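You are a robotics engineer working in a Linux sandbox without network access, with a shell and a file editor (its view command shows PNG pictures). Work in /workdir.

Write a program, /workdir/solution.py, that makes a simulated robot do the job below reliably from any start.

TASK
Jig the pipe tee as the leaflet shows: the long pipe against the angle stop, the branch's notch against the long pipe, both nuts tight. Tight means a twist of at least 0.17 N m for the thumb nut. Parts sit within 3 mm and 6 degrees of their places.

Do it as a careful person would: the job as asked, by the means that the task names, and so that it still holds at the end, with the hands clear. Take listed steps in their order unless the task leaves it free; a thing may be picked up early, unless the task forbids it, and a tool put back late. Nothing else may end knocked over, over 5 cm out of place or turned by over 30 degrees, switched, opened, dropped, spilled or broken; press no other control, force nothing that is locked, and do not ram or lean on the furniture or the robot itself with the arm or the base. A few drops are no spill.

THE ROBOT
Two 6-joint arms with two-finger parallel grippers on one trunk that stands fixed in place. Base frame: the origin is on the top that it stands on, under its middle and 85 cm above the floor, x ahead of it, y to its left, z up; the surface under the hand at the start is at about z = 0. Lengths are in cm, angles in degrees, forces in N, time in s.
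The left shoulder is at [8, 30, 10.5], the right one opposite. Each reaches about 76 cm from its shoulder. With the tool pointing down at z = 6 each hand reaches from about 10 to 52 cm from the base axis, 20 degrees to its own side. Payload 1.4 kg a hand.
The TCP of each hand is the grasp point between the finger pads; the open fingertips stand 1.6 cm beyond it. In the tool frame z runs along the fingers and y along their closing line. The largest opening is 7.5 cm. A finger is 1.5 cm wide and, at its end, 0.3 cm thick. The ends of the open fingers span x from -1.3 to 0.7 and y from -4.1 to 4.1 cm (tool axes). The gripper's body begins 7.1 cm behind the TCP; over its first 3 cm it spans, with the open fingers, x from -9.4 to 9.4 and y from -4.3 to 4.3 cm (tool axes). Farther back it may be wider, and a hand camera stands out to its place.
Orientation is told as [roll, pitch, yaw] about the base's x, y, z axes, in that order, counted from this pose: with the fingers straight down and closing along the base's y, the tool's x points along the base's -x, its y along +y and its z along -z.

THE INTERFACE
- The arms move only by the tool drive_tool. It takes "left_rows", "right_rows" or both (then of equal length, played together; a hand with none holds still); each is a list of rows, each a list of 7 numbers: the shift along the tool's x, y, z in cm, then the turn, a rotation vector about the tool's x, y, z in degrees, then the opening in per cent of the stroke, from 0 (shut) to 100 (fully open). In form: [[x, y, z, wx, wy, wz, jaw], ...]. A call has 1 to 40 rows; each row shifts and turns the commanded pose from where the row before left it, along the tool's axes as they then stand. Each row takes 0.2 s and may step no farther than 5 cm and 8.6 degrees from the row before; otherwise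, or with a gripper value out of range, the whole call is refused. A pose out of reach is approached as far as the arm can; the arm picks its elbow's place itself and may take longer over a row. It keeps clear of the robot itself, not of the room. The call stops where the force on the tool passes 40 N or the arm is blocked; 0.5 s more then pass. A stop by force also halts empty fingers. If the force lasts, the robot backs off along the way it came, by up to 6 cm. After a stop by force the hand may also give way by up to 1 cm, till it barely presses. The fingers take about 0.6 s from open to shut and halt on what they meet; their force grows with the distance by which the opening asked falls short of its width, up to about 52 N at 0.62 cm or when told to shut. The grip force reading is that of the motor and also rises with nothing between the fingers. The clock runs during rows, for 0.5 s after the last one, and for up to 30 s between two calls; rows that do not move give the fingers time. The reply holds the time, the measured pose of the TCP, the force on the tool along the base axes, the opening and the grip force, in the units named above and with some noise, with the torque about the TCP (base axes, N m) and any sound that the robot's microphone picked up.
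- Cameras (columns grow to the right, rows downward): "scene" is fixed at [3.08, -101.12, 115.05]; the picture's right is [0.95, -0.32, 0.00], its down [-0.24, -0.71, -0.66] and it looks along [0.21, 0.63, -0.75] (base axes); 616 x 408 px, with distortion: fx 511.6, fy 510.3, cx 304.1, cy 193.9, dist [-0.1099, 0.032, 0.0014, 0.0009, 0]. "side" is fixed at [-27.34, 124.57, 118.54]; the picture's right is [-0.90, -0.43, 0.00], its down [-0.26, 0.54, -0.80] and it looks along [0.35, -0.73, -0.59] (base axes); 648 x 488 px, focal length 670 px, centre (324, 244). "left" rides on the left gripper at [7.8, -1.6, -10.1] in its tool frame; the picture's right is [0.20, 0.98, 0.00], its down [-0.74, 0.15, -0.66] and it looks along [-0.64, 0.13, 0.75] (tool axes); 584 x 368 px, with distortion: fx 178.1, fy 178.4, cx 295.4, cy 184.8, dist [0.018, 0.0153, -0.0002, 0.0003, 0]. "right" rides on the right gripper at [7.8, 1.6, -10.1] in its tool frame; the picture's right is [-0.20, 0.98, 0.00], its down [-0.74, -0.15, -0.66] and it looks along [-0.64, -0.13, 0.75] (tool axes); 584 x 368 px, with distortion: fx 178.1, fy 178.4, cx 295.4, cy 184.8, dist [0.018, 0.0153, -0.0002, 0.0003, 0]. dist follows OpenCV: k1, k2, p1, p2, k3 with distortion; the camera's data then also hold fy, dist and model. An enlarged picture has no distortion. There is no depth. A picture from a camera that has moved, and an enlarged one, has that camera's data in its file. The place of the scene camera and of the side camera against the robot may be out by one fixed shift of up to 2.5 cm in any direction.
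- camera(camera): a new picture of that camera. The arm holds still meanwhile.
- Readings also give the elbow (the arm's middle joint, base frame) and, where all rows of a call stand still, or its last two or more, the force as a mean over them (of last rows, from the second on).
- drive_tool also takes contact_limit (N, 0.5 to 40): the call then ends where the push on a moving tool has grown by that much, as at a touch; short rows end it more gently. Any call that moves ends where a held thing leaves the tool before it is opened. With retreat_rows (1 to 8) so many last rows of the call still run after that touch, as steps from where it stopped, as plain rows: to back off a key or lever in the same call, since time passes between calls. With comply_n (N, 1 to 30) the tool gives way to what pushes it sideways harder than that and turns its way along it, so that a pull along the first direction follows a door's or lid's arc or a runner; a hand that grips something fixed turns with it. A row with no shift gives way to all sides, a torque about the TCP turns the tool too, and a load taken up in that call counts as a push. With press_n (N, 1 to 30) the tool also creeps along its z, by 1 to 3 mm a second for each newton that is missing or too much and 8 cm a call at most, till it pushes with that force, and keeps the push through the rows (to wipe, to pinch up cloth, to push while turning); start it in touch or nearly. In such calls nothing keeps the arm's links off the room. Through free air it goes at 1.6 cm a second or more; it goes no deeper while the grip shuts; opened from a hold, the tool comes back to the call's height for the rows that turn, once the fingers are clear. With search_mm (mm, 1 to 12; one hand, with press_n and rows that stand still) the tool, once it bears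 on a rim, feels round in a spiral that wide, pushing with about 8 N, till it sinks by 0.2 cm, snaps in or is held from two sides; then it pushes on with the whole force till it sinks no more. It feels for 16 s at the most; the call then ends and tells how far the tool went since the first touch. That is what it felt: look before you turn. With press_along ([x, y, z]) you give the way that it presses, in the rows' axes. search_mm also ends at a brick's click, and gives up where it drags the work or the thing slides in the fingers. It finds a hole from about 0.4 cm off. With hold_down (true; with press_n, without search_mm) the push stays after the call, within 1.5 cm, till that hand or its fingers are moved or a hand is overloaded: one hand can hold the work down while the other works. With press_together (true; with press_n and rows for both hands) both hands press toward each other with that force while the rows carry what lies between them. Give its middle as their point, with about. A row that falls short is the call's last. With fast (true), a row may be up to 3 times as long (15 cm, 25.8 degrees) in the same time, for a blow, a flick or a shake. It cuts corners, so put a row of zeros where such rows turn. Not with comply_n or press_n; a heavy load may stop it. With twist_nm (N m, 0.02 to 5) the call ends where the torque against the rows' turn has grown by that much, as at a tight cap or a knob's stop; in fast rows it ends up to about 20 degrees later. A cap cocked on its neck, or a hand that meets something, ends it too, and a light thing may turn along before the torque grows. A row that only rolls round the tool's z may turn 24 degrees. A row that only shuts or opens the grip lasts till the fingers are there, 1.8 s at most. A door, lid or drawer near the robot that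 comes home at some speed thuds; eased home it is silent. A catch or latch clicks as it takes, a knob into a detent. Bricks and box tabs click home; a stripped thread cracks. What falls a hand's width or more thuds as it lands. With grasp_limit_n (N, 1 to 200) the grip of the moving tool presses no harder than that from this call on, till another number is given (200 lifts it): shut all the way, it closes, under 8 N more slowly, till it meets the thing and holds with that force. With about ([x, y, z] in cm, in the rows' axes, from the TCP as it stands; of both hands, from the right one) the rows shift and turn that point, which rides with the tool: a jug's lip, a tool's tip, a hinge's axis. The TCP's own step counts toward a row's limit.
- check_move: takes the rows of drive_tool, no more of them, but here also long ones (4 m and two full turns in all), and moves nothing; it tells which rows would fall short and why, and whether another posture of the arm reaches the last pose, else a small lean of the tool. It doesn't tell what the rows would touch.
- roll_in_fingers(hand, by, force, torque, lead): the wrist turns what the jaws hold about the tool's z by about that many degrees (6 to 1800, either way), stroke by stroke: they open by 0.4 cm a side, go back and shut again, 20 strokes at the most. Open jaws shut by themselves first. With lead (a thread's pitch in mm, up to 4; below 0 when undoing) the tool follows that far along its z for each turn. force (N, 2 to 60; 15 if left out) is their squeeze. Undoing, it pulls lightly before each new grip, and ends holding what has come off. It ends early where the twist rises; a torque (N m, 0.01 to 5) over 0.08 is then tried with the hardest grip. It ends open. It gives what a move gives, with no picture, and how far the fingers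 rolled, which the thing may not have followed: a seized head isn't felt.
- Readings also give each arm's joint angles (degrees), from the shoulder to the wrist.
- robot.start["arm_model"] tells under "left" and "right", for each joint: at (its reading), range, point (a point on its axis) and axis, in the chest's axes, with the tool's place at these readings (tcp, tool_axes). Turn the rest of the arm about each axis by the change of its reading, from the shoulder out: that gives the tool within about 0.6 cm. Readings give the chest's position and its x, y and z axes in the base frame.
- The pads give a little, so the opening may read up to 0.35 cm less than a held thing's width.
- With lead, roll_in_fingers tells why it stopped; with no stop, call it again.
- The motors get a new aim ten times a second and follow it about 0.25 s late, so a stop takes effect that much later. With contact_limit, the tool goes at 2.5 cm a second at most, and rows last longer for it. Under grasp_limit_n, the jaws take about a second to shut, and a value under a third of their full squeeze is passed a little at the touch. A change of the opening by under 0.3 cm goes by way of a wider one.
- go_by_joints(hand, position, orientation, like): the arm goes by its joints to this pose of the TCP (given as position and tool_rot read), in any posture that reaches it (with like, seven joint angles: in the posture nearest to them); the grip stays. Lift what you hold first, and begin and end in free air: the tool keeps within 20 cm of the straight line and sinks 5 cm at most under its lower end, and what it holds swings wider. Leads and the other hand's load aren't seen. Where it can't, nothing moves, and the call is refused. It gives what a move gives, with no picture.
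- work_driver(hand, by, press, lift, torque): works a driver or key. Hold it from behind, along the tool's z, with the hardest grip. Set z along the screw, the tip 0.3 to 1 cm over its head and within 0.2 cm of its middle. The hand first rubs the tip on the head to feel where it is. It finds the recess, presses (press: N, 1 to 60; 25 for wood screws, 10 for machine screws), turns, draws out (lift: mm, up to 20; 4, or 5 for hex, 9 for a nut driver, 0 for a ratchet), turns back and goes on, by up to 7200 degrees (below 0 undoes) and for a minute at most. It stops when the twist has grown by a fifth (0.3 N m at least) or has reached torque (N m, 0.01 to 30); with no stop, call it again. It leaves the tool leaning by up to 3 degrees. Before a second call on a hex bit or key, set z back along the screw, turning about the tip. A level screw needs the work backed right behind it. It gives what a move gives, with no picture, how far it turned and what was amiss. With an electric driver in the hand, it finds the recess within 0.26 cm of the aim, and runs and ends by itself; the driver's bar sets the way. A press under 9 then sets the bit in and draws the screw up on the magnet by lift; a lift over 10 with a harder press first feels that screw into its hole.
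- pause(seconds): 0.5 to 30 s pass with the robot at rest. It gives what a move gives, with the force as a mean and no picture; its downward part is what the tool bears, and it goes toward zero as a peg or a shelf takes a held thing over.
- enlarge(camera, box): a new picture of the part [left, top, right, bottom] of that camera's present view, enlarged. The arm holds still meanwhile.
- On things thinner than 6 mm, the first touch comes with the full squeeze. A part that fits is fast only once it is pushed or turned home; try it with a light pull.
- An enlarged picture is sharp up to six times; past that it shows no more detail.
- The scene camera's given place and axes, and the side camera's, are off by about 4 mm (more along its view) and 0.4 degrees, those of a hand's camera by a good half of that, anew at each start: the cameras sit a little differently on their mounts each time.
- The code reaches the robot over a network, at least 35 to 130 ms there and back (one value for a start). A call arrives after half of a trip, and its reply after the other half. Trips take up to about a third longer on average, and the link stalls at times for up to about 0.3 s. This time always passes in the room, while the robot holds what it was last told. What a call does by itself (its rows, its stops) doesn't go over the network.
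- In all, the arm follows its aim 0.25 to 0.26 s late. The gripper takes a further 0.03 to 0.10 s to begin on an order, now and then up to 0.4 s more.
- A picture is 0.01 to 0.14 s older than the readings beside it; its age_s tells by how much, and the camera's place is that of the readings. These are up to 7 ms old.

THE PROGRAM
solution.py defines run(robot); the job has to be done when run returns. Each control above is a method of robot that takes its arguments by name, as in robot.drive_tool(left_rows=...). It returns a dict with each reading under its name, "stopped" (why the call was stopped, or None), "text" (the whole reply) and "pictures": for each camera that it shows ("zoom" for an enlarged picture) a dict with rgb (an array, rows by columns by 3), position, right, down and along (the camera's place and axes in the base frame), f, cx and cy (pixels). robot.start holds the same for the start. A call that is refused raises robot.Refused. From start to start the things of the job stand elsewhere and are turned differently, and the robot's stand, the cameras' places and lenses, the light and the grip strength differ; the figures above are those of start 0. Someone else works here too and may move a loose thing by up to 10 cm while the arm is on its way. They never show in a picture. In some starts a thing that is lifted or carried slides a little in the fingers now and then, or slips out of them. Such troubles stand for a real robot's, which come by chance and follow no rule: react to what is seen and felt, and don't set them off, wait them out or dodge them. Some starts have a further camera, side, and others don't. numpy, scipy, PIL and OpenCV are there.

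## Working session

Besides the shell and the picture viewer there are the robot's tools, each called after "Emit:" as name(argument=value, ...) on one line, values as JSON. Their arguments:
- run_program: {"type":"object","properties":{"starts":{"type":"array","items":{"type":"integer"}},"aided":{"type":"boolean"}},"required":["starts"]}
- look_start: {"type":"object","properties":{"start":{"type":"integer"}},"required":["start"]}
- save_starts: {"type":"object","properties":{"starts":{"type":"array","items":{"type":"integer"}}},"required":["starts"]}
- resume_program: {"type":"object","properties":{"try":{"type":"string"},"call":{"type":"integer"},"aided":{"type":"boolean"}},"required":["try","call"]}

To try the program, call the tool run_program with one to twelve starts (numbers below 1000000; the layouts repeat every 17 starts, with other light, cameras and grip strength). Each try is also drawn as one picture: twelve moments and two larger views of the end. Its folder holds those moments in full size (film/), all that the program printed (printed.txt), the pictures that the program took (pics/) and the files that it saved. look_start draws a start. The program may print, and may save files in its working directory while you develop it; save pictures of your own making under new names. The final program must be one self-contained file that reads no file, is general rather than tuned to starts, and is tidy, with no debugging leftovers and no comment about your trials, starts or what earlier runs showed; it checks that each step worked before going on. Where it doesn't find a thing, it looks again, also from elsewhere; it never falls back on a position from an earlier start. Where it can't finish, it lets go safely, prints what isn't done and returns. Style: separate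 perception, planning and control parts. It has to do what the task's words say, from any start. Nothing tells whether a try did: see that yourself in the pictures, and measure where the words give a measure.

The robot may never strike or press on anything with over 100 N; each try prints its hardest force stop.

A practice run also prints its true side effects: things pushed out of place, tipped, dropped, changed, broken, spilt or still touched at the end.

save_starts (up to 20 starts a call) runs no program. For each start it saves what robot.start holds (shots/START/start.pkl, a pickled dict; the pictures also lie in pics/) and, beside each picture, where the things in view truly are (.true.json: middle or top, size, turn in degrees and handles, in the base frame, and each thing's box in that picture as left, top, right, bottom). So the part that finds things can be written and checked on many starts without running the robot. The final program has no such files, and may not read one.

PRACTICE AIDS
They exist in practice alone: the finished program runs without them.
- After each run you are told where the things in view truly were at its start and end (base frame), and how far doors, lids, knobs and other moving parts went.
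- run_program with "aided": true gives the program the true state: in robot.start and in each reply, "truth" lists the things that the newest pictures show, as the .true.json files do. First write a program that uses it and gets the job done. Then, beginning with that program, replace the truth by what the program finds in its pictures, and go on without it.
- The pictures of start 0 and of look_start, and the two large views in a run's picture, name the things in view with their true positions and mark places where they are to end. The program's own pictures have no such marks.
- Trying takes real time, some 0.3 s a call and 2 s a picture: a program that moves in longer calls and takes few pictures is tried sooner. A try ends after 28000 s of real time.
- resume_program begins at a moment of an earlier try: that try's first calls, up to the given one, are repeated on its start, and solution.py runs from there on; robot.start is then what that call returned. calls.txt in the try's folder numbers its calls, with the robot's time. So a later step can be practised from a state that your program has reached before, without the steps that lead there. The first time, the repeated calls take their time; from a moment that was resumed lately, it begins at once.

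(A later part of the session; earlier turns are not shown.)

```bash
cd /workdir; cat src/d_vision.py src/e_calibration.py
```

```text
# ============================================================================
# Perception
# ============================================================================

COLOURS = {  # hue (degrees) and its tolerance, least saturation, least brightness
    "blue": (216, 24, 0.42, 0.10),
    "orange": (18, 12, 0.55, 0.16),
    "red": (358, 14, 0.48, 0.16),
    "yellow": (52, 15, 0.28, 0.22),
    "brass": (42, 17, 0.36, 0.10),
    "wood": (35, 18, 0.20, 0.20),
}
SWELLING = 0.02  # how much fatter or thinner than it is a thing may look


def colour_map(rgb, name):
    """How much each pixel looks like the named colour, from 0 to 1; for "bright", the brightness's logarithm."""
    hue, saturation, value = cv2.split(cv2.cvtColor(rgb, cv2.COLOR_RGB2HSV))
    if name == "bright":
        return np.log(value + 0.06)
    if name == "steel":
        return (1 - colour_map(rgb, "wood")) * ramp(value, 0.08, 0.2)
    middle, tolerance, least_saturation, least_value = COLOURS[name]
    off = np.abs((hue - middle + 180) % 360 - 180)
    share = (ramp(off, tolerance + 3, tolerance - 3) * ramp(value, least_value * 0.6, least_value * 1.4)
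             * ramp(saturation, least_saturation - 0.08, least_saturation + 0.08))
    if name == "blue":  # with a sheen on it, it turns pale
        share = np.maximum(share, 0.7 * ramp(off, 20, 14) * ramp(saturation, 0.16, 0.36) * ramp(value, 0.3, 0.45))
    if name == "orange":  # brightly lit, it turns paler and yellower
        share = np.maximum(share, ramp(value, 0.85, 0.95) * ramp(off, 18, 14) * ramp(saturation, 0.42, 0.5))
    if name == "yellow":
        share *= np.maximum(ramp(saturation, 0.46, 0.6), ramp(hue, 43, 48))
    if name == "brass":  # it is like wood, but stronger or yellower
        wood = (off < 15) & (saturation > 0.25) & (saturation < 0.48) & (value > 0.3) & (value < 0.95)
        if wood.mean() > 0.05:
            share *= np.maximum(ramp(saturation - np.median(saturation[wood]), 0.05, 0.11),
                                ramp(hue - np.median(hue[wood]), 3, 6))
    if name in ("yellow", "brass"):  # overexposed, these turn pale and greenish, and at last white
        pale = ramp(hue, 43, 48) * ramp(hue, 85, 75) * ramp(saturation, 0.02, 0.10)
        share = np.maximum(share, ramp(value, 0.88, 0.96) * np.maximum(pale, 0.45 * ramp(saturation, 0.08, 0.03)))
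    return share.astype(np.float32)


def told_pose(picture):
    return squared(frame(np.c_[picture["right"], picture["down"], picture["along"]], picture["position"]))


def camera_matrix(picture):
    return np.array([[picture["f"], 0, picture["cx"] - 0.5],
                     [0, picture.get("fy", picture["f"]), picture["cy"] - 0.5], [0, 0, 1]])


class View:
    """A picture without distortion, with its camera's pose and the solids that ride along with the camera."""

    def __init__(self, picture, pose=None, riders=()):
        matrix = camera_matrix(picture)
        self.focal, self.centre = np.diag(matrix)[:2], matrix[:2, 2]
        self.pose = told_pose(picture) if pose is None else pose
        self.riders = [solid.at(inverse(self.pose)) for solid in riders]
        rgb = np.ascontiguousarray(picture["rgb"], np.uint8)
        self.size = np.array(rgb.shape[1::-1])
        self.valid = np.pad(np.ones(self.size[::-1] - 6, np.uint8), 3)
        if np.any(picture.get("dist", 0)):
            maps = cv2.initUndistortRectifyMap(matrix, np.array(picture["dist"], float), None, matrix,
                                               rgb.shape[1::-1], cv2.CV_32FC1)
            rgb = cv2.remap(rgb, *maps, cv2.INTER_CUBIC, borderMode=cv2.BORDER_REPLICATE)
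            self.valid *= cv2.remap(self.valid, *maps, cv2.INTER_NEAREST)
        self.rgb = cv2.GaussianBlur(rgb.astype(np.float32) / 255, (0, 0), 0.7)
        self.latest = (None, None)  # the colour that was last asked for, and its map

    @property
    def eye(self):
        return self.pose[:3, 3]

    def placed(self, pose):
        """The same picture, taken to be from another pose."""
        other = copy.copy(self)
        other.pose = pose
        return other

    def project(self, points):
        local = apply(inverse(self.pose), points)
        depth = local[..., 2]
        return local[..., :2] / np.maximum(depth, 0.05)[..., None] * self.focal + self.centre, depth

    def local_rays(self, pixels):
        flat = (np.asarray(pixels, float) - self.centre) / self.focal
        return np.concatenate([flat, np.ones_like(flat[..., :1])], -1)

    def on_level(self, pixels, z):
        rays = self.local_rays(pixels) @ self.pose[:3, :3].T
        return self.eye + rays * ((z - self.eye[2]) / np.minimum(rays[..., 2:], -1e-3))

    @staticmethod
    def read(image, pixels):
        flat = np.clip(pixels, -1, 5000).astype(np.float32).reshape(-1, pixels.shape[-2], 2)
        values = cv2.remap(image, flat[..., 0], flat[..., 1], cv2.INTER_LINEAR, borderMode=cv2.BORDER_REPLICATE)
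        return values.reshape(pixels.shape[:-1] + image.shape[2:])

    def in_sight(self, points, hiders=()):
        pixels, depth = self.project(points)
        seen = (depth > 2) & (self.read(self.valid, pixels) > 0.99)
        local = apply(inverse(self.pose), points)
        for solids, eye, ends in ((self.riders, np.zeros(3), local), (hiders, self.eye, points)):
            for solid in solids:
                seen[seen] = ~solid.blocks(eye, ends[seen], 0.08)
        return seen

    def colour(self, name):
        if self.latest[0] != name:
            self.latest = (name, colour_map(self.rgb, name))
        return self.latest[1]

    def free(self):
        """Where the picture shows the room rather than the hand."""
        small = self.size // 4
        pixels = (lattice(range(small[0]), range(small[1]), [0])[:, :2] + 0.5) * self.size / small - 0.5
        ends, hidden = 40 * self.local_rays(pixels), np.zeros(len(pixels), bool)
        for solid in self.riders:
            hidden |= solid.blocks(np.zeros(3), ends, 0.2)
        shown = (~hidden).reshape(small).T.astype(np.float32)
        return self.valid * (cv2.resize(shown, self.rgb.shape[1::-1]) > 0.9)

    def sample(self, colour, points):
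        """The colour's map at an array of world points, and whether the picture shows each."""
        pixels, depth = self.project(points)
        return self.read(self.colour(colour), pixels), self.read(self.free, pixels) * (depth > 2)


class Fit:
    """The outcome of an edge fit: the pose, its information matrix, the share of the edges in sight that were found,
    and the number of edge points in sight."""

    def __init__(self, pose, information=np.zeros((6, 6)), support=0.0, count=0):
        self.pose, self.information, self.support, self.count = pose, information, support, count


def edge_evidence(view, shape, pose, colour, reach, pivot, hiders):
    """For each visible edge point: how a twist about the pivot and a swelling of the outline move it across the edge
    (pixels), where there are edges in the picture within reach (cm), and how likely each is."""
    eye = apply(inverse(pose), view.eye)
    points, tangents, outward = shape.samples(eye)
    keep = view.in_sight(apply(pose, points), hiders)
    for screen in shape.screens:
        keep[keep] = ~screen.blocks(eye, points[keep])
    keep &= norm(np.cross(tangents, unit(points - eye))) > 0.15
    points, tangents, outward = points[keep], tangents[keep], outward[keep]
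    if len(points) < 4:
        return None
    across = unit(np.cross(tangents, points - eye))
    outside = np.sign(np.sum(outward * across, 1))
    if shape.painted:
        covered = [np.any([solid.blocks(eye, eye + 3 * (points + side * 0.09 * across - eye), 0.0)
                           for solid in shape.painted], 0) for side in (-1, 1)]
        outside = covered[0].astype(float) - covered[1]

    world = apply(pose, points)
    pixels, depth = view.project(world)
    along = unit(view.project(apply(pose, points + 0.01 * tangents))[0] - pixels)
    normal = np.c_[-along[:, 1], along[:, 0]]
    normal *= np.sign(np.sum((view.project(apply(pose, points + 0.01 * across))[0] - pixels) * normal, 1))[:, None]
    scale = view.focal[0] / depth
    pull = np.c_[normal * view.focal, -np.sum(normal * (pixels - view.centre), 1)] / depth[:, None]
    pull = pull @ view.pose[:3, :3].T
    jacobian = np.c_[pull, np.cross(world - pivot, pull), outside * scale]

    half = int(np.clip(np.ceil(reach * np.percentile(scale, 80)), 3, 45)) + 2
    steps = np.arange(-half, half + 1)
    spread = np.clip(0.05 * scale, 0.7, 2.0)[:, None] * along
    lines = pixels[:, None] + steps[:, None] * normal[:, None]
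    lines = np.stack([lines - spread[:, None], lines, lines + spread[:, None]])
    profile = view.read(view.rgb, lines).mean(0)
    change = np.gradient(profile, axis=1)
    slope = norm(change)
    if colour == "bright":
        slope *= change.sum(2) * outside[:, None] <= 0
    contrast = slope / (norm(profile) * 0.025 + 0.012)
    likely = contrast ** 2 / (contrast ** 2 + 1.5)
    tint = np.pad(view.read(view.colour(colour), lines).mean(0), ((0, 0), (2, 2)), "edge")
    drop = (tint[:, :-4] - tint[:, 4:]) * outside[:, None]
    plain = 0.75 if colour == "steel" else 0.12  # steel mirrors what is around it, so its colour tells little
    likely *= np.where(outside[:, None] != 0, plain + (1 - plain) * ramp(drop, 0.0, 0.5), 0.6)
    before, here, after = slope[:, :-2], slope[:, 1:-1], slope[:, 2:]
    peak = (here > before) & (here >= after) & np.all((lines[1] > 0) & (lines[1] < view.size - 1), -1)[:, 1:-1]
    offsets = steps[1:-1] + 0.5 * (before - after) / np.minimum(before - 2 * here + after, -1e-9) * peak
    likely = likely[:, 1:-1] * peak * (np.abs(steps[1:-1]) <= np.maximum(reach * scale, 3)[:, None] + 1)
    best = np.argsort(-likely, 1)[:, :5]
    expected = np.where(outside != 0, 1.0, 0.6)
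    return jacobian, np.take_along_axis(offsets, best, 1), np.take_along_axis(likely, best, 1), scale, expected


def prior_information(sigmas, axes=np.eye(4)):
    """Information matrix of a twist, from standard deviations in cm and degrees along a pose's axes."""
    axes = np.kron(np.eye(2), axes[:3, :3])
    return axes @ np.diag((np.array(sigmas, float) * [1, 1, 1, DEG, DEG, DEG]) ** -2.0) @ axes.T


def fit_shape(views, shape, pose, colour, prior, reaches=(0.8, 0.3, 0.12), pivot=None, hiders=()):
    """Fit a shape's pose to the edges in the views. The prior holds for a twist about the pivot.

    Glare and chamfers make outlines look fatter or thinner, so each view has a swelling of its own."""
    pose = squared(pose)
    to_pivot = inverse(pose) @ frame(position=pose[:3, 3] if pivot is None else pivot)
    start, result = pose @ to_pivot, Fit(pose)
    for reach in reaches:
        handle = pose @ to_pivot
        found = [edge_evidence(view, shape, pose, colour, reach, handle[:3, 3], hiders) for view in views]
        found = [item for item in found if item]
        if not found:
            return Fit(pose)
        jacobian, offsets, likely, scale, expected = (np.concatenate(column) for column in zip(*found))
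        jacobian = np.c_[jacobian[:, :6], linalg.block_diag(*(item[0][:, 6:] for item in found))]
        stiffness = linalg.block_diag(prior, np.eye(len(found)) / SWELLING ** 2)
        pull = np.r_[prior @ difference(start, handle), np.zeros(len(found))]
        noise = np.hypot(0.6, 0.02 * scale)
        change = np.zeros(len(pull))
        for width in np.geomspace(reach * 0.6, reach * 0.2, 8):
            sigma = np.maximum(width * scale, noise * 1.2)
            miss = offsets - (jacobian @ change)[:, None]
            share = likely * np.exp(-0.5 * (miss / sigma[:, None]) ** 2)
            share /= share.sum(1, keepdims=True) + 0.15
            weight = share.sum(1) / np.maximum(sigma * 0.6, noise) ** 2 / 4
            aim = np.sum(share * offsets, 1) / np.maximum(share.sum(1), 1e-9)
            total = jacobian.T @ (jacobian * weight[:, None]) + stiffness
            change = np.linalg.solve(total, jacobian.T @ (weight * aim) + pull)
            change[6:] = np.clip(change[6:], -2 * SWELLING, 2 * SWELLING)
        pose = nudge(handle, change[:6]) @ inverse(to_pivot)
        miss = (offsets - (jacobian @ change)[:, None]) / (noise * 1.6)[:, None]
        support = np.max(likely * np.exp(-0.5 * miss ** 2), 1).sum() / expected.sum()
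        result = Fit(pose, np.linalg.inv(np.linalg.inv(total)[:6, :6]) - prior, support, len(scale))
    return result


class Calibration:
    """Where an arm's tool and camera truly are for given readings, as learnt from its pictures of the plate.

    The unknowns: each joint's offset and its give under load, the camera's seat on the hand, and the arm's stand.
    """

    SIGMAS = np.r_[[3 * DEG] * 6, np.array([0.01, 0.3, 0.3, 0.6, 0.6, 0.01]) * DEG,
                   [0.2] * 3, [0.25 * DEG] * 3, 3.0, 3.0, 1.0, [0.3 * DEG] * 3]
    UNEXPLAINED = np.linalg.inv(prior_information((0.04, 0.04, 0.04, 0.12, 0.12, 0.12)))

    def __init__(self, kinematics):
        self.kinematics = kinematics
        self.values = np.zeros(len(self.SIGMAS))
        self.sightings = []
        self.local = np.eye(4)  # what the latest picture adds for poses near it

    def stand(self, values):
        base = frame(position=self.kinematics.base)
        return nudge(base, values[18:]) @ inverse(base)

    @property
    def base(self):
        return apply(self.stand(self.values), self.kinematics.base)

    @property
    def camera_seat(self):
        return nudge(np.eye(4), self.values[12:18])

    def bend(self, joints, load):
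        return self.values[:6] + self.values[6:12] * self.kinematics.torques(joints, load)

    def tool(self, joints, load):
        return self.local @ self.stand(self.values) @ self.kinematics.forward(joints + self.bend(joints, load))

    def joints(self, tools, load):
        """The joint readings that put the tool at these poses, and the degrees that each leaves to a limit."""
        true, reached = self.kinematics.solve(inverse(self.local @ self.stand(self.values)) @ tools)
        joints = true - self.bend(true - self.values[:6], load)
        return joints, np.where(reached, self.kinematics.margin(joints), -90.0)

    def learn(self, joints, load, seen, information):
        """Take in a sighting: the pose that the plate's picture gives for the tool with the camera's seat."""
        spread = np.linalg.inv(information + prior_information((3, 3, 3, 10, 10, 10)))
        weight = np.linalg.cholesky(np.linalg.inv(spread + self.UNEXPLAINED)).T
        self.sightings.append((joints, self.kinematics.torques(joints, load), seen, weight))
        readings, torques, poses, weights = (np.array(column) for column in zip(*self.sightings))

        def misses(scaled):
            values = scaled * self.SIGMAS
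            tools = self.stand(values) @ self.kinematics.forward(readings + values[:6] + values[6:12] * torques)
            return (weights @ difference(poses, tools @ nudge(np.eye(4), values[12:18]))[..., None])[..., 0]

        scaled = self.values / self.SIGMAS
        for turn in range(3):
            miss = misses(scaled)
            trust = (1 + (turn > 0) * np.sum(miss ** 2, 1, keepdims=True) / 40) ** -0.5
            slopes = np.array([((misses(scaled + 1e-4 * e) - miss) * trust).ravel() / 1e-4 for e in np.eye(len(scaled))])
            scaled -= np.linalg.solve(slopes @ slopes.T + np.eye(len(scaled)), slopes @ (miss * trust).ravel() + scaled)
        self.values, self.local = scaled * self.SIGMAS, np.eye(4)
        model = self.tool(joints, load) @ self.camera_seat
        rest = self.UNEXPLAINED @ np.linalg.solve(self.UNEXPLAINED + spread, difference(seen, model))
        self.local = nudge(model, rest) @ inverse(model)
```

```bash
cd /workdir; cat src/f_search.py
```

```text
class Map:
    """A level grid on which pictures are laid out as seen from above."""

    def __init__(self, low, high, z, cell):
        xs, ys = (np.arange(a, b, cell) for a, b in zip(low[:2], high[:2]))
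        self.cell, self.points = cell, np.stack(np.meshgrid(xs, ys, [z], indexing="ij"), -1)[:, :, 0]

    def kernel(self, reach):
        """The offsets (x, y, 0) of the cells around a cell."""
        steps = self.cell * np.arange(-int(reach / self.cell), int(reach / self.cell) + 1)
        return np.stack(np.meshgrid(steps, steps, [0], indexing="ij"), -1)[:, :, 0]

    def best(self, scores):
        index = np.unravel_index(np.argmax(scores), scores.shape)
        return scores[index], self.points[index]


def correlate(image, kernel):
    return cv2.filter2D(image.astype(np.float32), -1, kernel.astype(np.float32), borderType=cv2.BORDER_CONSTANT)


def guess_plate(view, low, high, yaws):
    """The best match (score, pose) for the plate's pattern of dark holes, with its middle within the bounds."""
    chart = Map(np.subtract(low, 20), np.add(high, 20), PLATE_HEIGHT, 0.3)
    bright, seen = view.sample("bright", chart.points)
    around = cv2.morphologyEx(bright, cv2.MORPH_CLOSE, cv2.getStructuringElement(cv2.MORPH_ELLIPSE, (9, 9)))
    spots = ramp(cv2.blur(around - bright, (3, 3)), 0.2, 0.7) * ramp(around, -1.7, -1.2) * seen
    spots = cv2.GaussianBlur(cv2.dilate(spots, np.ones((2, 2))), (0, 0), 1.0) - cv2.blur(spots, (17, 17))
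    grid = lattice(PITCH * (np.arange(6) - 2.5), PITCH * (np.arange(8) - 3.5), [0])
    weights = np.where(np.all(np.abs(grid) < (10, 15, 1), 1), 1.0, -0.5)
    within = np.all((chart.points[..., :2] >= low[:2]) & (chart.points[..., :2] <= high[:2]), -1)
    best = (-np.inf, None)
    for yaw in yaws:
        kernel = np.zeros((151, 151))
        kernel[tuple(np.round(apply(spin(Z, yaw), grid)[:, :2] / chart.cell + 75).astype(int).T)] = weights
        score, point = chart.best(correlate(spots, kernel) * within)
        if score > best[0]:
            best = (score, moved(spin(Z, yaw), point))
    return best


def plate_guesses(view, tool, leans, low, high, yaws):
    """Poses at which the plate may appear to a hand's camera that leans by so many degrees, the likeliest first."""
    guesses = []
    for lean in lattice(leans, leans, [0]):
        error = swung(np.eye(4), tool[:3, 3], rot(lean * DEG))
        score, pose = guess_plate(view.placed(error @ view.pose), low, high, yaws)
        guesses.append((score, inverse(error) @ pose))
    return [pose for score, pose in sorted(guesses, key=lambda guess: -guess[0])]


def fit_plate(view, plate, tool, hiders=(), reaches=(0.5, 0.2, 0.1)):
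    """Where the plate appears to a hand's camera, close to a pose."""
    prior = prior_information((0.8, 0.8, 0.8, 3, 3, 3))
    return fit_shape([view], PLATE, plate, "bright", prior, reaches, tool[:3, 3], hiders)


def search_plate(view, plate, tool, hiders=(), lean=7.5, turn=6):
    """Where the plate appears if it may be a good way off and turned, and the camera may lean, by so many degrees."""
    yaws = np.arctan2(plate[1, 0], plate[0, 0]) / DEG + np.arange(-turn, turn + 1, 3)
    starts = plate_guesses(view, tool, np.arange(-lean, lean + 1, 3), plate[:2, 3] - 7, plate[:2, 3] + 7, yaws)[:5]
    best = Fit(plate)
    for _ in range(4):
        fits = [fit_plate(view, start, tool, hiders, (1.2, 0.8, 0.5, 0.25, 0.1)) for start in starts]
        rival = max(fits, key=lambda fit: fit.support)
        if rival.support < best.support + 0.02:
            break
        best = rival
        starts = [best.pose @ shift(*PITCH * way) for way in (X, -X, Y, -Y)]  # the holes also match one pitch off
    return best


def find_plate(view, tool):
    """Roughly the plate's pose, but for a half turn, if it is anywhere in the view of a hand's camera."""
    ahead = view.on_level(view.centre * [1, 0.6], PLATE_HEIGHT)[:2]
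    guess = plate_guesses(view, tool, (-4, 0, 4), ahead - 30, ahead + 30, np.arange(0, 180, 4))[0]
    fit = search_plate(view, levelled(guess, PLATE_HEIGHT), tool)
    note("found", fit.support, fit.count, fit.pose[:3, 3], fit.pose[:3, 0])
    return levelled(fit.pose, PLATE_HEIGHT) if fit.support > 0.55 and fit.count > 300 else None


def orient_plate(views, plate):
    """The plate's pose or that half a turn from it, whichever has the studs where the views show them."""
    prior = prior_information((0.05, 0.05, 0.05, 0.2, 0.2, 0.2))
    supports = [fit_shape(views, PLATE_MARKS, pose, "bright", prior, (0.2,)).support for pose in plate @ HALF_TURNS]
    note("orient", supports)
    return plate @ HALF_TURNS[np.argmax(supports)]


def find_boards(views, low, high):
    """The poses of the wooden boards that the views show within the bounds."""
    chart = Map(low, high, 1.8, 0.5)
    total, wood = 1e-3, 0.0
    for view in views:
        share, seen = view.sample("wood", chart.points)
        weight = seen / norm(chart.points - view.eye) ** 2 * 400
        total, wood = total + weight, wood + weight * (share + 0.4 * view.sample("steel", chart.points)[0] - 0.5)
    wood /= np.maximum(total, 0.2)
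    boards, offsets = [], chart.kernel(18)
    while len(boards) < 3:
        guesses = []
        for yaw in range(0, 180, 4):
            inside = np.all(np.abs(apply(spin(Z, -yaw), offsets)) < (10, 13, 1), -1)
            score, point = chart.best(correlate(wood, inside / inside.sum()))
            guesses.append((score, moved(spin(Z, yaw), point)))
        score, pose = max(guesses, key=lambda guess: guess[0])
        if score < 0.08:
            break
        close = sorted(views, key=lambda view: -view.in_sight(apply(pose, BOARD.points)).sum() / norm(view.eye - pose[:3, 3]))
        prior = prior_information((2.5, 2.5, 0.3, 0.01, 0.01, 8))
        fits = [fit_shape(close[:6], BOARD, pose @ spin(Z, yaw), "wood", prior, (3.0, 2.0, 1.2, 0.6, 0.3))
                for yaw in (0, -10, 10, 90)]
        note("board", score, [round(fit.support, 2) for fit in fits])
        boards.append(max(fits, key=lambda fit: fit.support).pose)
        wood[np.all(np.abs(apply(inverse(boards[-1]), chart.points)) < (12, 15, 5), -1)] = -0.5
    return boards


class Hull:
    """For each colour and each cell of a block of space, how well the views agree that the cell has that colour."""

    CELL, HEIGHT, PAD = 0.5, 11.0, 30

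    def __init__(self, views, low, high, colours, slabs):
        axes = [np.arange(a, b, self.CELL) for a, b in zip((*low[:2], 0.25), (*high[:2], self.HEIGHT))]
        grid = np.stack(np.meshgrid(*axes, indexing="ij"), -1).astype(np.float32)
        self.origin, self.bounds = grid[0, 0, 0], (low, high)
        total = np.zeros(grid.shape[:3], np.float32)
        sums = {colour: total.copy() for colour in colours}
        low_down = grid[:, :, :int(PLATE_HEIGHT / self.CELL)]
        for view in views:
            pixels, depth = view.project(grid.reshape(len(grid), -1, 3))
            weight = (view.read(view.free, pixels) * (depth > 2)).reshape(total.shape).astype(np.float32)
            weight *= np.maximum(view.eye[2] - grid[..., 2], 0) * 400 / norm(grid - view.eye) ** 3
            shown = weight[:, :, :low_down.shape[2]]
            for slab in slabs:
                near = (shown > 0) & np.all((low_down > slab.low - 5) & (low_down < slab.high + [5, 5, 0]), -1)
                shown[near] *= ~slab.blocks(view.eye, low_down[near], -0.2)
            total += weight
            for colour in colours:
                sums[colour] += weight * view.read(view.colour(colour), pixels).reshape(total.shape)
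        self.shares = {colour: (sums[colour] / (total + 0.15)) ** 2 for colour in colours}

    def guesses(self, kind, scene):
        """Poses at which a part of this kind fills its colour's cells, with their scores, the best first."""
        share = self.shares[kind.colour]
        stands_out = ndimage.gaussian_filter(share, 1.0) - ndimage.gaussian_filter(share, 4.0)
        cells = np.argwhere(stands_out > max(0.03, np.partition(stands_out.ravel(), -5000)[-5000]))
        if not len(cells):
            return np.zeros(0), np.zeros((0, 4, 4))
        padded = np.pad(share, self.PAD)
        strides = np.array(padded.strides) // padded.itemsize
        anchor, points, weights = kind.shape.probes
        scores, poses = [], []
        for turn in kind.attitudes:
            offsets = np.round(apply(turn, points - anchor) / self.CELL).astype(int) @ strides
            score = padded.ravel()[((cells + self.PAD) @ strides)[:, None] + offsets] @ weights
            tried = moved(turn, self.origin + cells * self.CELL - apply(turn, anchor))
            lowest = tried[:, 2, 3] + apply(turn, kind.shape.corners)[:, 2].min()
            score *= (lowest > -0.5) * (1 - 0.6 * ramp(lowest, 3.5, 7))
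            best = np.argsort(-score)[:200]
            scores.append(score[best])
            poses.append(tried[best])
        scores, poses = np.concatenate(scores), np.concatenate(poses)
        if kind.is_pipe:  # the plate is of steel too
            scores *= np.where(scene.over_plate(poses[:, :3, 3]), 0.6, 1)
        order = np.argsort(-scores)[:12000]
        return scores[order], poses[order]

    def tumbled(self, kind, pose):
        """Poses in any attitude near a pose at which a part fills its colour's cells, the best first."""
        random, (_, points, weights) = np.random.default_rng(0), kind.shape.probes
        poses = np.r_[[pose] * 6, swung(pose, apply(pose, kind.middle), Rotation.random(24, random).as_matrix())]
        for spread in np.geomspace(1.0, 0.15, 12):
            offsets, turns = random.normal(0, spread, (2, len(poses) * 40, 3))
            turns = Rotation.from_rotvec(turns / norm(points - kind.middle).max()).as_matrix()
            changes = frame(turns, kind.middle + 0.6 * offsets - turns @ kind.middle).reshape(len(poses), -1, 4, 4)
            changes[:, 0] = np.eye(4)
            tried = poses[:, None] @ changes
            cells = np.moveaxis((apply(tried, points) - self.origin) / self.CELL, -1, 0)
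            scores = ndimage.map_coordinates(self.shares[kind.colour], cells, order=1) @ weights
            poses = tried[np.arange(len(poses)), scores.argmax(1)]
        return poses[np.argsort(-scores.max(1))]


def straight_edges(view):
    """The rays through both ends of the longest straight edges in a view."""
    lines = cv2.createLineSegmentDetector().detect(np.uint8(255 * np.sqrt(np.clip(view.rgb.max(2), 0, 1))))[0]
    ends = np.zeros((0, 2, 2)) if lines is None else lines.reshape(-1, 2, 2)
    ends = ends[[view.read(view.free, pair.mean(0)[None, None]).item() > 0.5 for pair in ends]]
    return unit(view.local_rays(ends[np.argsort(-norm(ends[:, 0] - ends[:, 1]))[:60]]) @ view.pose[:3, :3].T)


def grazing(points, axes, eyes, rays):
    """For each axis and each straight edge: whether the edge is the outline of a pipe on that axis, and the stretch
    of the axis that it spans."""
    offsets, axes = (eyes - points[:, None])[:, :, None], axes[:, None, None]
    across, slant = unit(np.cross(rays, axes)), np.sum(rays * axes, -1)
    aside = np.sum(offsets * across, -1)
    along = np.sum(offsets * (axes - slant[..., None] * rays), -1) / np.maximum(1 - slant ** 2, 1e-6)
    return (np.abs(np.abs(aside.sum(-1)) / 2 - PIPE_RADIUS) < 0.2) & (np.ptp(aside, axis=-1) < 0.15), np.sort(along)


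def streakiness(views, poses, length):
    """How much the views look like a pipe at each pose: shaded across its axis, and even along it."""
    axes = poses[:, None, :3, 2]
    spine = poses[:, None, :3, 3] + np.arange(1 - length / 2, length / 2 - 1.5, 0.4)[:, None] * axes
    total, count = 0.0, 0.0
    for view in views:
        across = unit(np.cross(axes, spine - view.eye))
        bright, seen = view.sample("bright", spine + np.linspace(-1.2, 1.2, 5)[:, None, None, None] * across)
        seen = seen.min(0)
        even = ramp(np.abs(np.gradient(bright, axis=2)).max(0), 0.12, 0.04)
        shaded = ramp(np.ptp(bright, axis=0), 0.03, 0.2) * ramp(bright.max(0), -1.7, -1.2)
        total, count = total + np.sum(seen * even * shaded, 1), count + seen.sum(1)
    return total / np.maximum(count, 0.5 * len(views) * spine.shape[1])


def outline_axes(eyes, rays):
    """A point and the direction of each axis that two straight edges fix if they are taken for a pipe's outlines."""
    normals = unit(np.cross(rays[:, 0], rays[:, 1]))
    normals, pairs = np.r_[normals, -normals], np.transpose(np.triu_indices(2 * len(rays), 1))
    pairs = pairs[norm(np.cross(*normals[pairs.T])) > 0.08]
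    edges = pairs[:, [0, 1, 0]] % len(rays)
    planes = np.concatenate([normals[pairs], np.cross(normals[edges[:, :1]], rays[edges[:, :1]].sum(2))], 1)
    levels = np.sum(planes * eyes[edges], -1) + [PIPE_RADIUS, PIPE_RADIUS, 0]
    return (np.linalg.pinv(planes) @ levels[..., None])[..., 0], unit(np.cross(*normals[pairs.T]))


def pipe_guesses(views, kind, low, high):
    """Poses within the bounds at which a pipe's outlines lie on straight edges in the views, with their scores, the
    best first. That finds it also on the plate, which is of the same steel."""
    edges = [straight_edges(view) for view in views]
    rays, eyes = np.concatenate(edges), np.repeat([view.eye for view in views], [len(found) for found in edges], 0)
    points, axes = outline_axes(eyes, rays)
    within = np.all((points > np.r_[low[:2], 1]) & (points < np.r_[high[:2], Hull.HEIGHT]), 1)
    points, axes, length = points[within], axes[within], np.ptp(kind.shape.corners[:, 2])
    marks = np.arange(-length - 3, length + 3, 0.5)
    beyond = np.abs(marks[:, None] - marks) - length / 2
    window = ((beyond < 0) - 1.5 * (np.abs(beyond - 1.8) < 1.5)) * (np.abs(marks) < length / 2)
    scores = np.zeros((len(points), len(marks)))
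    for rows in np.array_split(np.arange(len(points)), len(points) // 500 + 1):
        touching, spans = grazing(points[rows], axes[rows], eyes, rays)
        covered = (spans[touching][:, :1] < marks) & (marks < spans[touching][:, 1:])
        np.add.at(scores, rows[np.nonzero(touching)[0]], covered @ window / (4 * len(views) * length))
    peaks = scores * (scores == ndimage.maximum_filter1d(scores, 5))
    line, mark = np.unravel_index(np.argsort(-peaks, None)[:6000], scores.shape)
    sides = unit(np.cross(Z + 1e-3 * X, axes[line]))
    poses = frame(np.stack([np.cross(sides, axes[line]), sides, axes[line]], -1), points[line] + marks[mark, None] * axes[line])
    scores = np.minimum(scores[line, mark], 0.6) * streakiness(views, poses, length)
    return np.sort(scores)[::-1], poses[np.argsort(-scores)]


def colour_fill(view, kind, pose, hiders):
    """How much of a part's picture has the part's colour."""
    core = apply(pose, kind.shape.core)
    core = core[view.in_sight(core, hiders)]
    return view.sample(kind.colour, core)[0].mean() if len(core) else 0.0


def best_views(views, kind, pose, hiders, count=4):
    """The views that show a part best."""
    core = apply(pose, kind.shape.core[:40])
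    merits = [view.in_sight(core, hiders).mean() ** 2 * (view.eye - core[0])[2] / norm(view.eye - core[0]) ** 2
              for view in views]
    return [views[i] for i in np.argsort(merits)[::-1][:count] if merits[i] > 0.15 * max(merits)]


def examine(views, kind, pose, hiders, tilt=4.0):
    """Fit a part near a guessed pose, whose tilt may be off by so many degrees, to several views; gives how convincing
    that is, and the pose."""
    if not views:
        return 0.0, pose
    pivot = apply(pose, kind.middle)
    prior = prior_information((0.6, 0.6, 0.4, tilt, tilt, 8)) + kind.stiffness(pose)
    pose = fit_shape(views, kind.shape, pose, kind.colour, prior, (0.9, 0.6, 0.4), pivot, hiders).pose
    prior = prior_information((0.15, 0.15, 0.15, 1, 1, 1))
    fits = [fit_shape([view], kind.shape, pose, kind.colour, prior, (0.35, 0.15), pivot, hiders) for view in views]
    merits = [fit.support * (0.5 + 0.5 * colour_fill(view, kind, fit.pose, hiders)) for fit, view in zip(fits, views)]
    counts = np.array([fit.count for fit in fits])
    return counts @ merits / max(counts.sum(), 0.6 * len(kind.shape.points)), pose


def vacant(kind, poses, scene):
    """Whether a part could be at these poses, as far as errors explain, without reaching into other things."""
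    corners = apply(poses, np.concatenate([solid.corners for solid in kind.shape.painted]))
    middles, bottoms, core = apply(poses, kind.middle), corners[..., 2].min(-1), apply(poses, kind.shape.core[:30])
    flat = np.max([poses[..., 2, :3] @ rest[2, :3] for rest in kind.rests], 0) > 0.99
    sunk = [(slab.distance(middles * [1, 1, 0] + 0.5 * Z) < -0.45) & (bottoms < slab.high[2] - 0.7) & flat
            for slab in scene.slabs()]
    taken = [solid for part in scene.parts for solid in part.solids()]
    return (bottoms > -0.8) & ~np.any(sunk, 0) & ~overlap(core, scene.slabs(), -0.4) & ~overlap(core, taken, 0.4)


def best_fit(views, kind, groups, scene, tilt=4.0):
    """Fit a part from the first few distinct poses of each group; gives the highest merit and its pose."""
    hiders = nearby(scene.slabs() + scene.uprights(), apply(groups[0][0], kind.middle), 16)
    views, tried = best_views(views, kind, groups[0][0], hiders), []
    for rivals in groups:
        for _ in range(3):
            if len(rivals):
                merit, pose = examine(views, kind, rivals[0], hiders, tilt)
                tried.append((merit * vacant(kind, pose, scene), pose))
                rivals = rivals[np.minimum(kind.unlike(rivals, rivals[0]), kind.unlike(rivals, pose)) > 1.3]
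    return max(tried, key=lambda item: item[0])


def best_of(views, hull, kind, poses, scene, may_lean):
    """The merit and the pose of the best fit from guesses at one place, trying each way that the part can lie."""
    if kind.is_pipe and may_lean:
        return best_fit(views, kind, [poses @ turn for turn in kind.lookalikes[::3]], scene)
    groups = [poses[poses[:, 2, :3] @ rest[2, :3] > 0.999] for rest in kind.rests]
    merit, pose = best_fit(views, kind, [group for group in groups if len(group)] or [poses], scene)
    if may_lean and merit < 0.6:
        leaning = hull.tumbled(kind, poses[0])
        rival, other = best_fit(views, kind, [np.r_[[pose], leaning[::2]], leaning[1::2]], scene, 12.0)
        note("leaning", kind, "%.2f %.2f" % (merit, rival), other[2, :3])
        if rival > merit + 0.05:
            return rival - 0.03, other
    return merit, pose


def find_parts(views, hull, kind, count, scene, fallen):
    """Up to so many parts of a kind that the scene does not hold yet, and (merit, place) for each doubtful one.
    Parts that have fallen may lean on something."""
    scores, poses = pipe_guesses(views, kind, *hull.bounds) if fallen and kind.is_pipe else hull.guesses(kind, scene)
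    middles, left, found, doubtful, scene = apply(poses, kind.middle), scores > 0.06, [], [], copy.copy(scene)
    for _ in range(count + 3):
        left[left] = vacant(kind, poses[left], scene)
        if not left.any() or sum(merit > 0.6 for merit, _ in found) >= count:
            break
        first = np.argmax(left)
        near = norm(middles - middles[first]) < 2.5
        good = poses[left & near & (scores > 0.7 * scores[first])]
        merit, pose = best_of(views, hull, kind, good, scene, fallen and (kind.is_pipe or scores[first] > 0.2))
        note("guess", kind, "%.2f %.2f" % (scores[first], merit), apply(pose, kind.middle), pose[2, :3])
        if merit > kind.convincing + 0.15:
            found.append((merit, Part(kind, pose)))
            scene.parts = scene.parts + [found[-1][1]]
        elif merit + scores[first] / 2 > kind.convincing + 0.15:
            doubtful.append((merit + scores[first] / 2, middles[first]))
        left &= ~near
    return [part for _, part in sorted(found, key=lambda item: -item[0])[:count]], doubtful


def follow(view, kind, pose, starts, priors, pivot, hiders):
    """Fit a part to one view: close to where it is believed to be, under the first prior, or, if that explains the
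    picture clearly better, freely from there or from the other starts. Gives how convincing that is, and the pose."""
    close, wide = (0.35, 0.2, 0.1), (0.9, 0.55, 0.3, 0.15, 0.1)
    best = first = None
    for start, prior, reaches in [(pose, priors[0], close)] + [(start, priors[1], wide) for start in [pose] + starts]:
        fit = fit_shape([view], kind.shape, start, kind.colour, prior + kind.stiffness(start, False), reaches, pivot, hiders)
        first = first or fit
        merit = fit.support * (0.5 + 0.5 * colour_fill(view, kind, fit.pose, hiders))
        merit *= min(fit.count / max(0.9 * first.count, 25), 1)
        if best is None or merit > best[0] + 0.06:
            best = (merit, fit.pose, fit)
        if best[0] > 0.6 and reaches is wide or best[0] > 0.45 and kind.is_pipe:
            break
    note("part", "%.2f%s" % (best[0], "" if best[2] is first else " free"), kind, view, pose, best[2])
    return best[:2]


LYING = prior_information((0.5, 0.5, 0.2, 0.5, 0.5, 8))
SEATED = prior_information((0.05, 0.05, 0.05, 0.4, 0.4, 0.4))


def follow_loose(view, scene, part, prior=LYING):
    """How convincingly a view shows a part that lies near its last place, and its pose."""
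    hiders = nearby(scene.slabs() + scene.uprights(part), part.middle, 16)
    pose = part.kind.laid_flat(part.pose)
    starts = [moved(pose, offset) for offset in ring(1.2, 0, count=4)]
    return follow(view, part.kind, pose, starts, (prior, LYING), part.middle, hiders)


def follow_held(view, scene, part, tool, hold):
    """How convincingly a view shows a part in the fingers, where it may have slid, and its pose."""
    slides = [spin(Y, angle) for angle in (-28, -14, 14, 28)] + [shift(x=-1), shift(x=1), shift(z=0.8)]
    priors = [prior_information(sigmas, tool) for sigmas in ((0.04, 0.05, 0.04, 0.3, 0.25, 0.3), (0.3, 0.08, 0.3, 0.5, 5, 0.5))]
    hiders = nearby(scene.slabs() + scene.uprights(part), tool[:3, 3], 16)
    return follow(view, part.kind, tool @ hold, [tool @ slide @ hold for slide in slides], priors, tool[:3, 3], hiders)


def triangulate(views, scene, part):
    """The pose of a part at rest from several views, which tell its distance better than one."""
    kind, hiders = part.kind, nearby(scene.slabs() + scene.uprights(part), part.middle, 16)
    pose = kind.laid_flat(part.pose)
    fit = fit_shape(views, kind.shape, pose, kind.colour, LYING + kind.stiffness(pose, False), (0.3, 0.2, 0.1), part.middle, hiders)
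    note("part", "joint", kind, views[-1], pose, fit)
    return fit.pose if fit.support > 0.4 else pose


def best_roll(views, pose, hiders):
    """The branch's pose at the roll that explains the views of its notch best. The wall's two edges lie so close
    together that a fit may take one for the other, so every roll is tried."""
    poses, prior = pose @ spin(Z, np.arange(-20, 21)), prior_information((0.2, 0.2, 0.2, 0.7, 0.7, 0.01), pose)
    supports = [sum(fit_shape([view], BRANCH.shape, rolled, BRANCH.colour, prior, (0.4, 0.2, 0.1), hiders=hiders).support
                    for view in views) for rolled in poses]
    return poses[np.argmax(ndimage.gaussian_filter1d(np.array(supports, float), 1.0))]


def study_pipe(views, scene, part):
    """How convincingly views of its ends show a pipe, and its pose, trying a notch at either end and at every roll."""
    kind, hiders = part.kind, nearby(scene.slabs() + scene.uprights(part), part.middle, 22)
    pose = scene.settled(part)
    prior = prior_information((0.6, 0.6, 0.15, 0.7, 0.7, 4))
    prior += prior_information((99, 99, 99, 999, 999, 0.01), pose)
    free = np.kron([[0, 0], [0, 1]], np.outer(pose[:3, 2], pose[:3, 2]))
    prior = (np.eye(6) - free) @ prior @ (np.eye(6) - free) + free / (15 * DEG) ** 2 + kind.stiffness(pose)
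    fits = [fit_shape(views, kind.shape, pose @ shift(z=along) @ turn, kind.colour, prior, (0.7, 0.4, 0.2, 0.1), hiders=hiders)
            for turn in kind.lookalikes for along in (-1.2, -0.6, 0, 0.6, 1.2)]
    best = max(fits, key=lambda fit: fit.support)
    if kind is BRANCH:
        best.pose = best_roll(views, best.pose, hiders)
    note("study", kind, views, part.pose, best, fits)
    return best.support, best.pose
```

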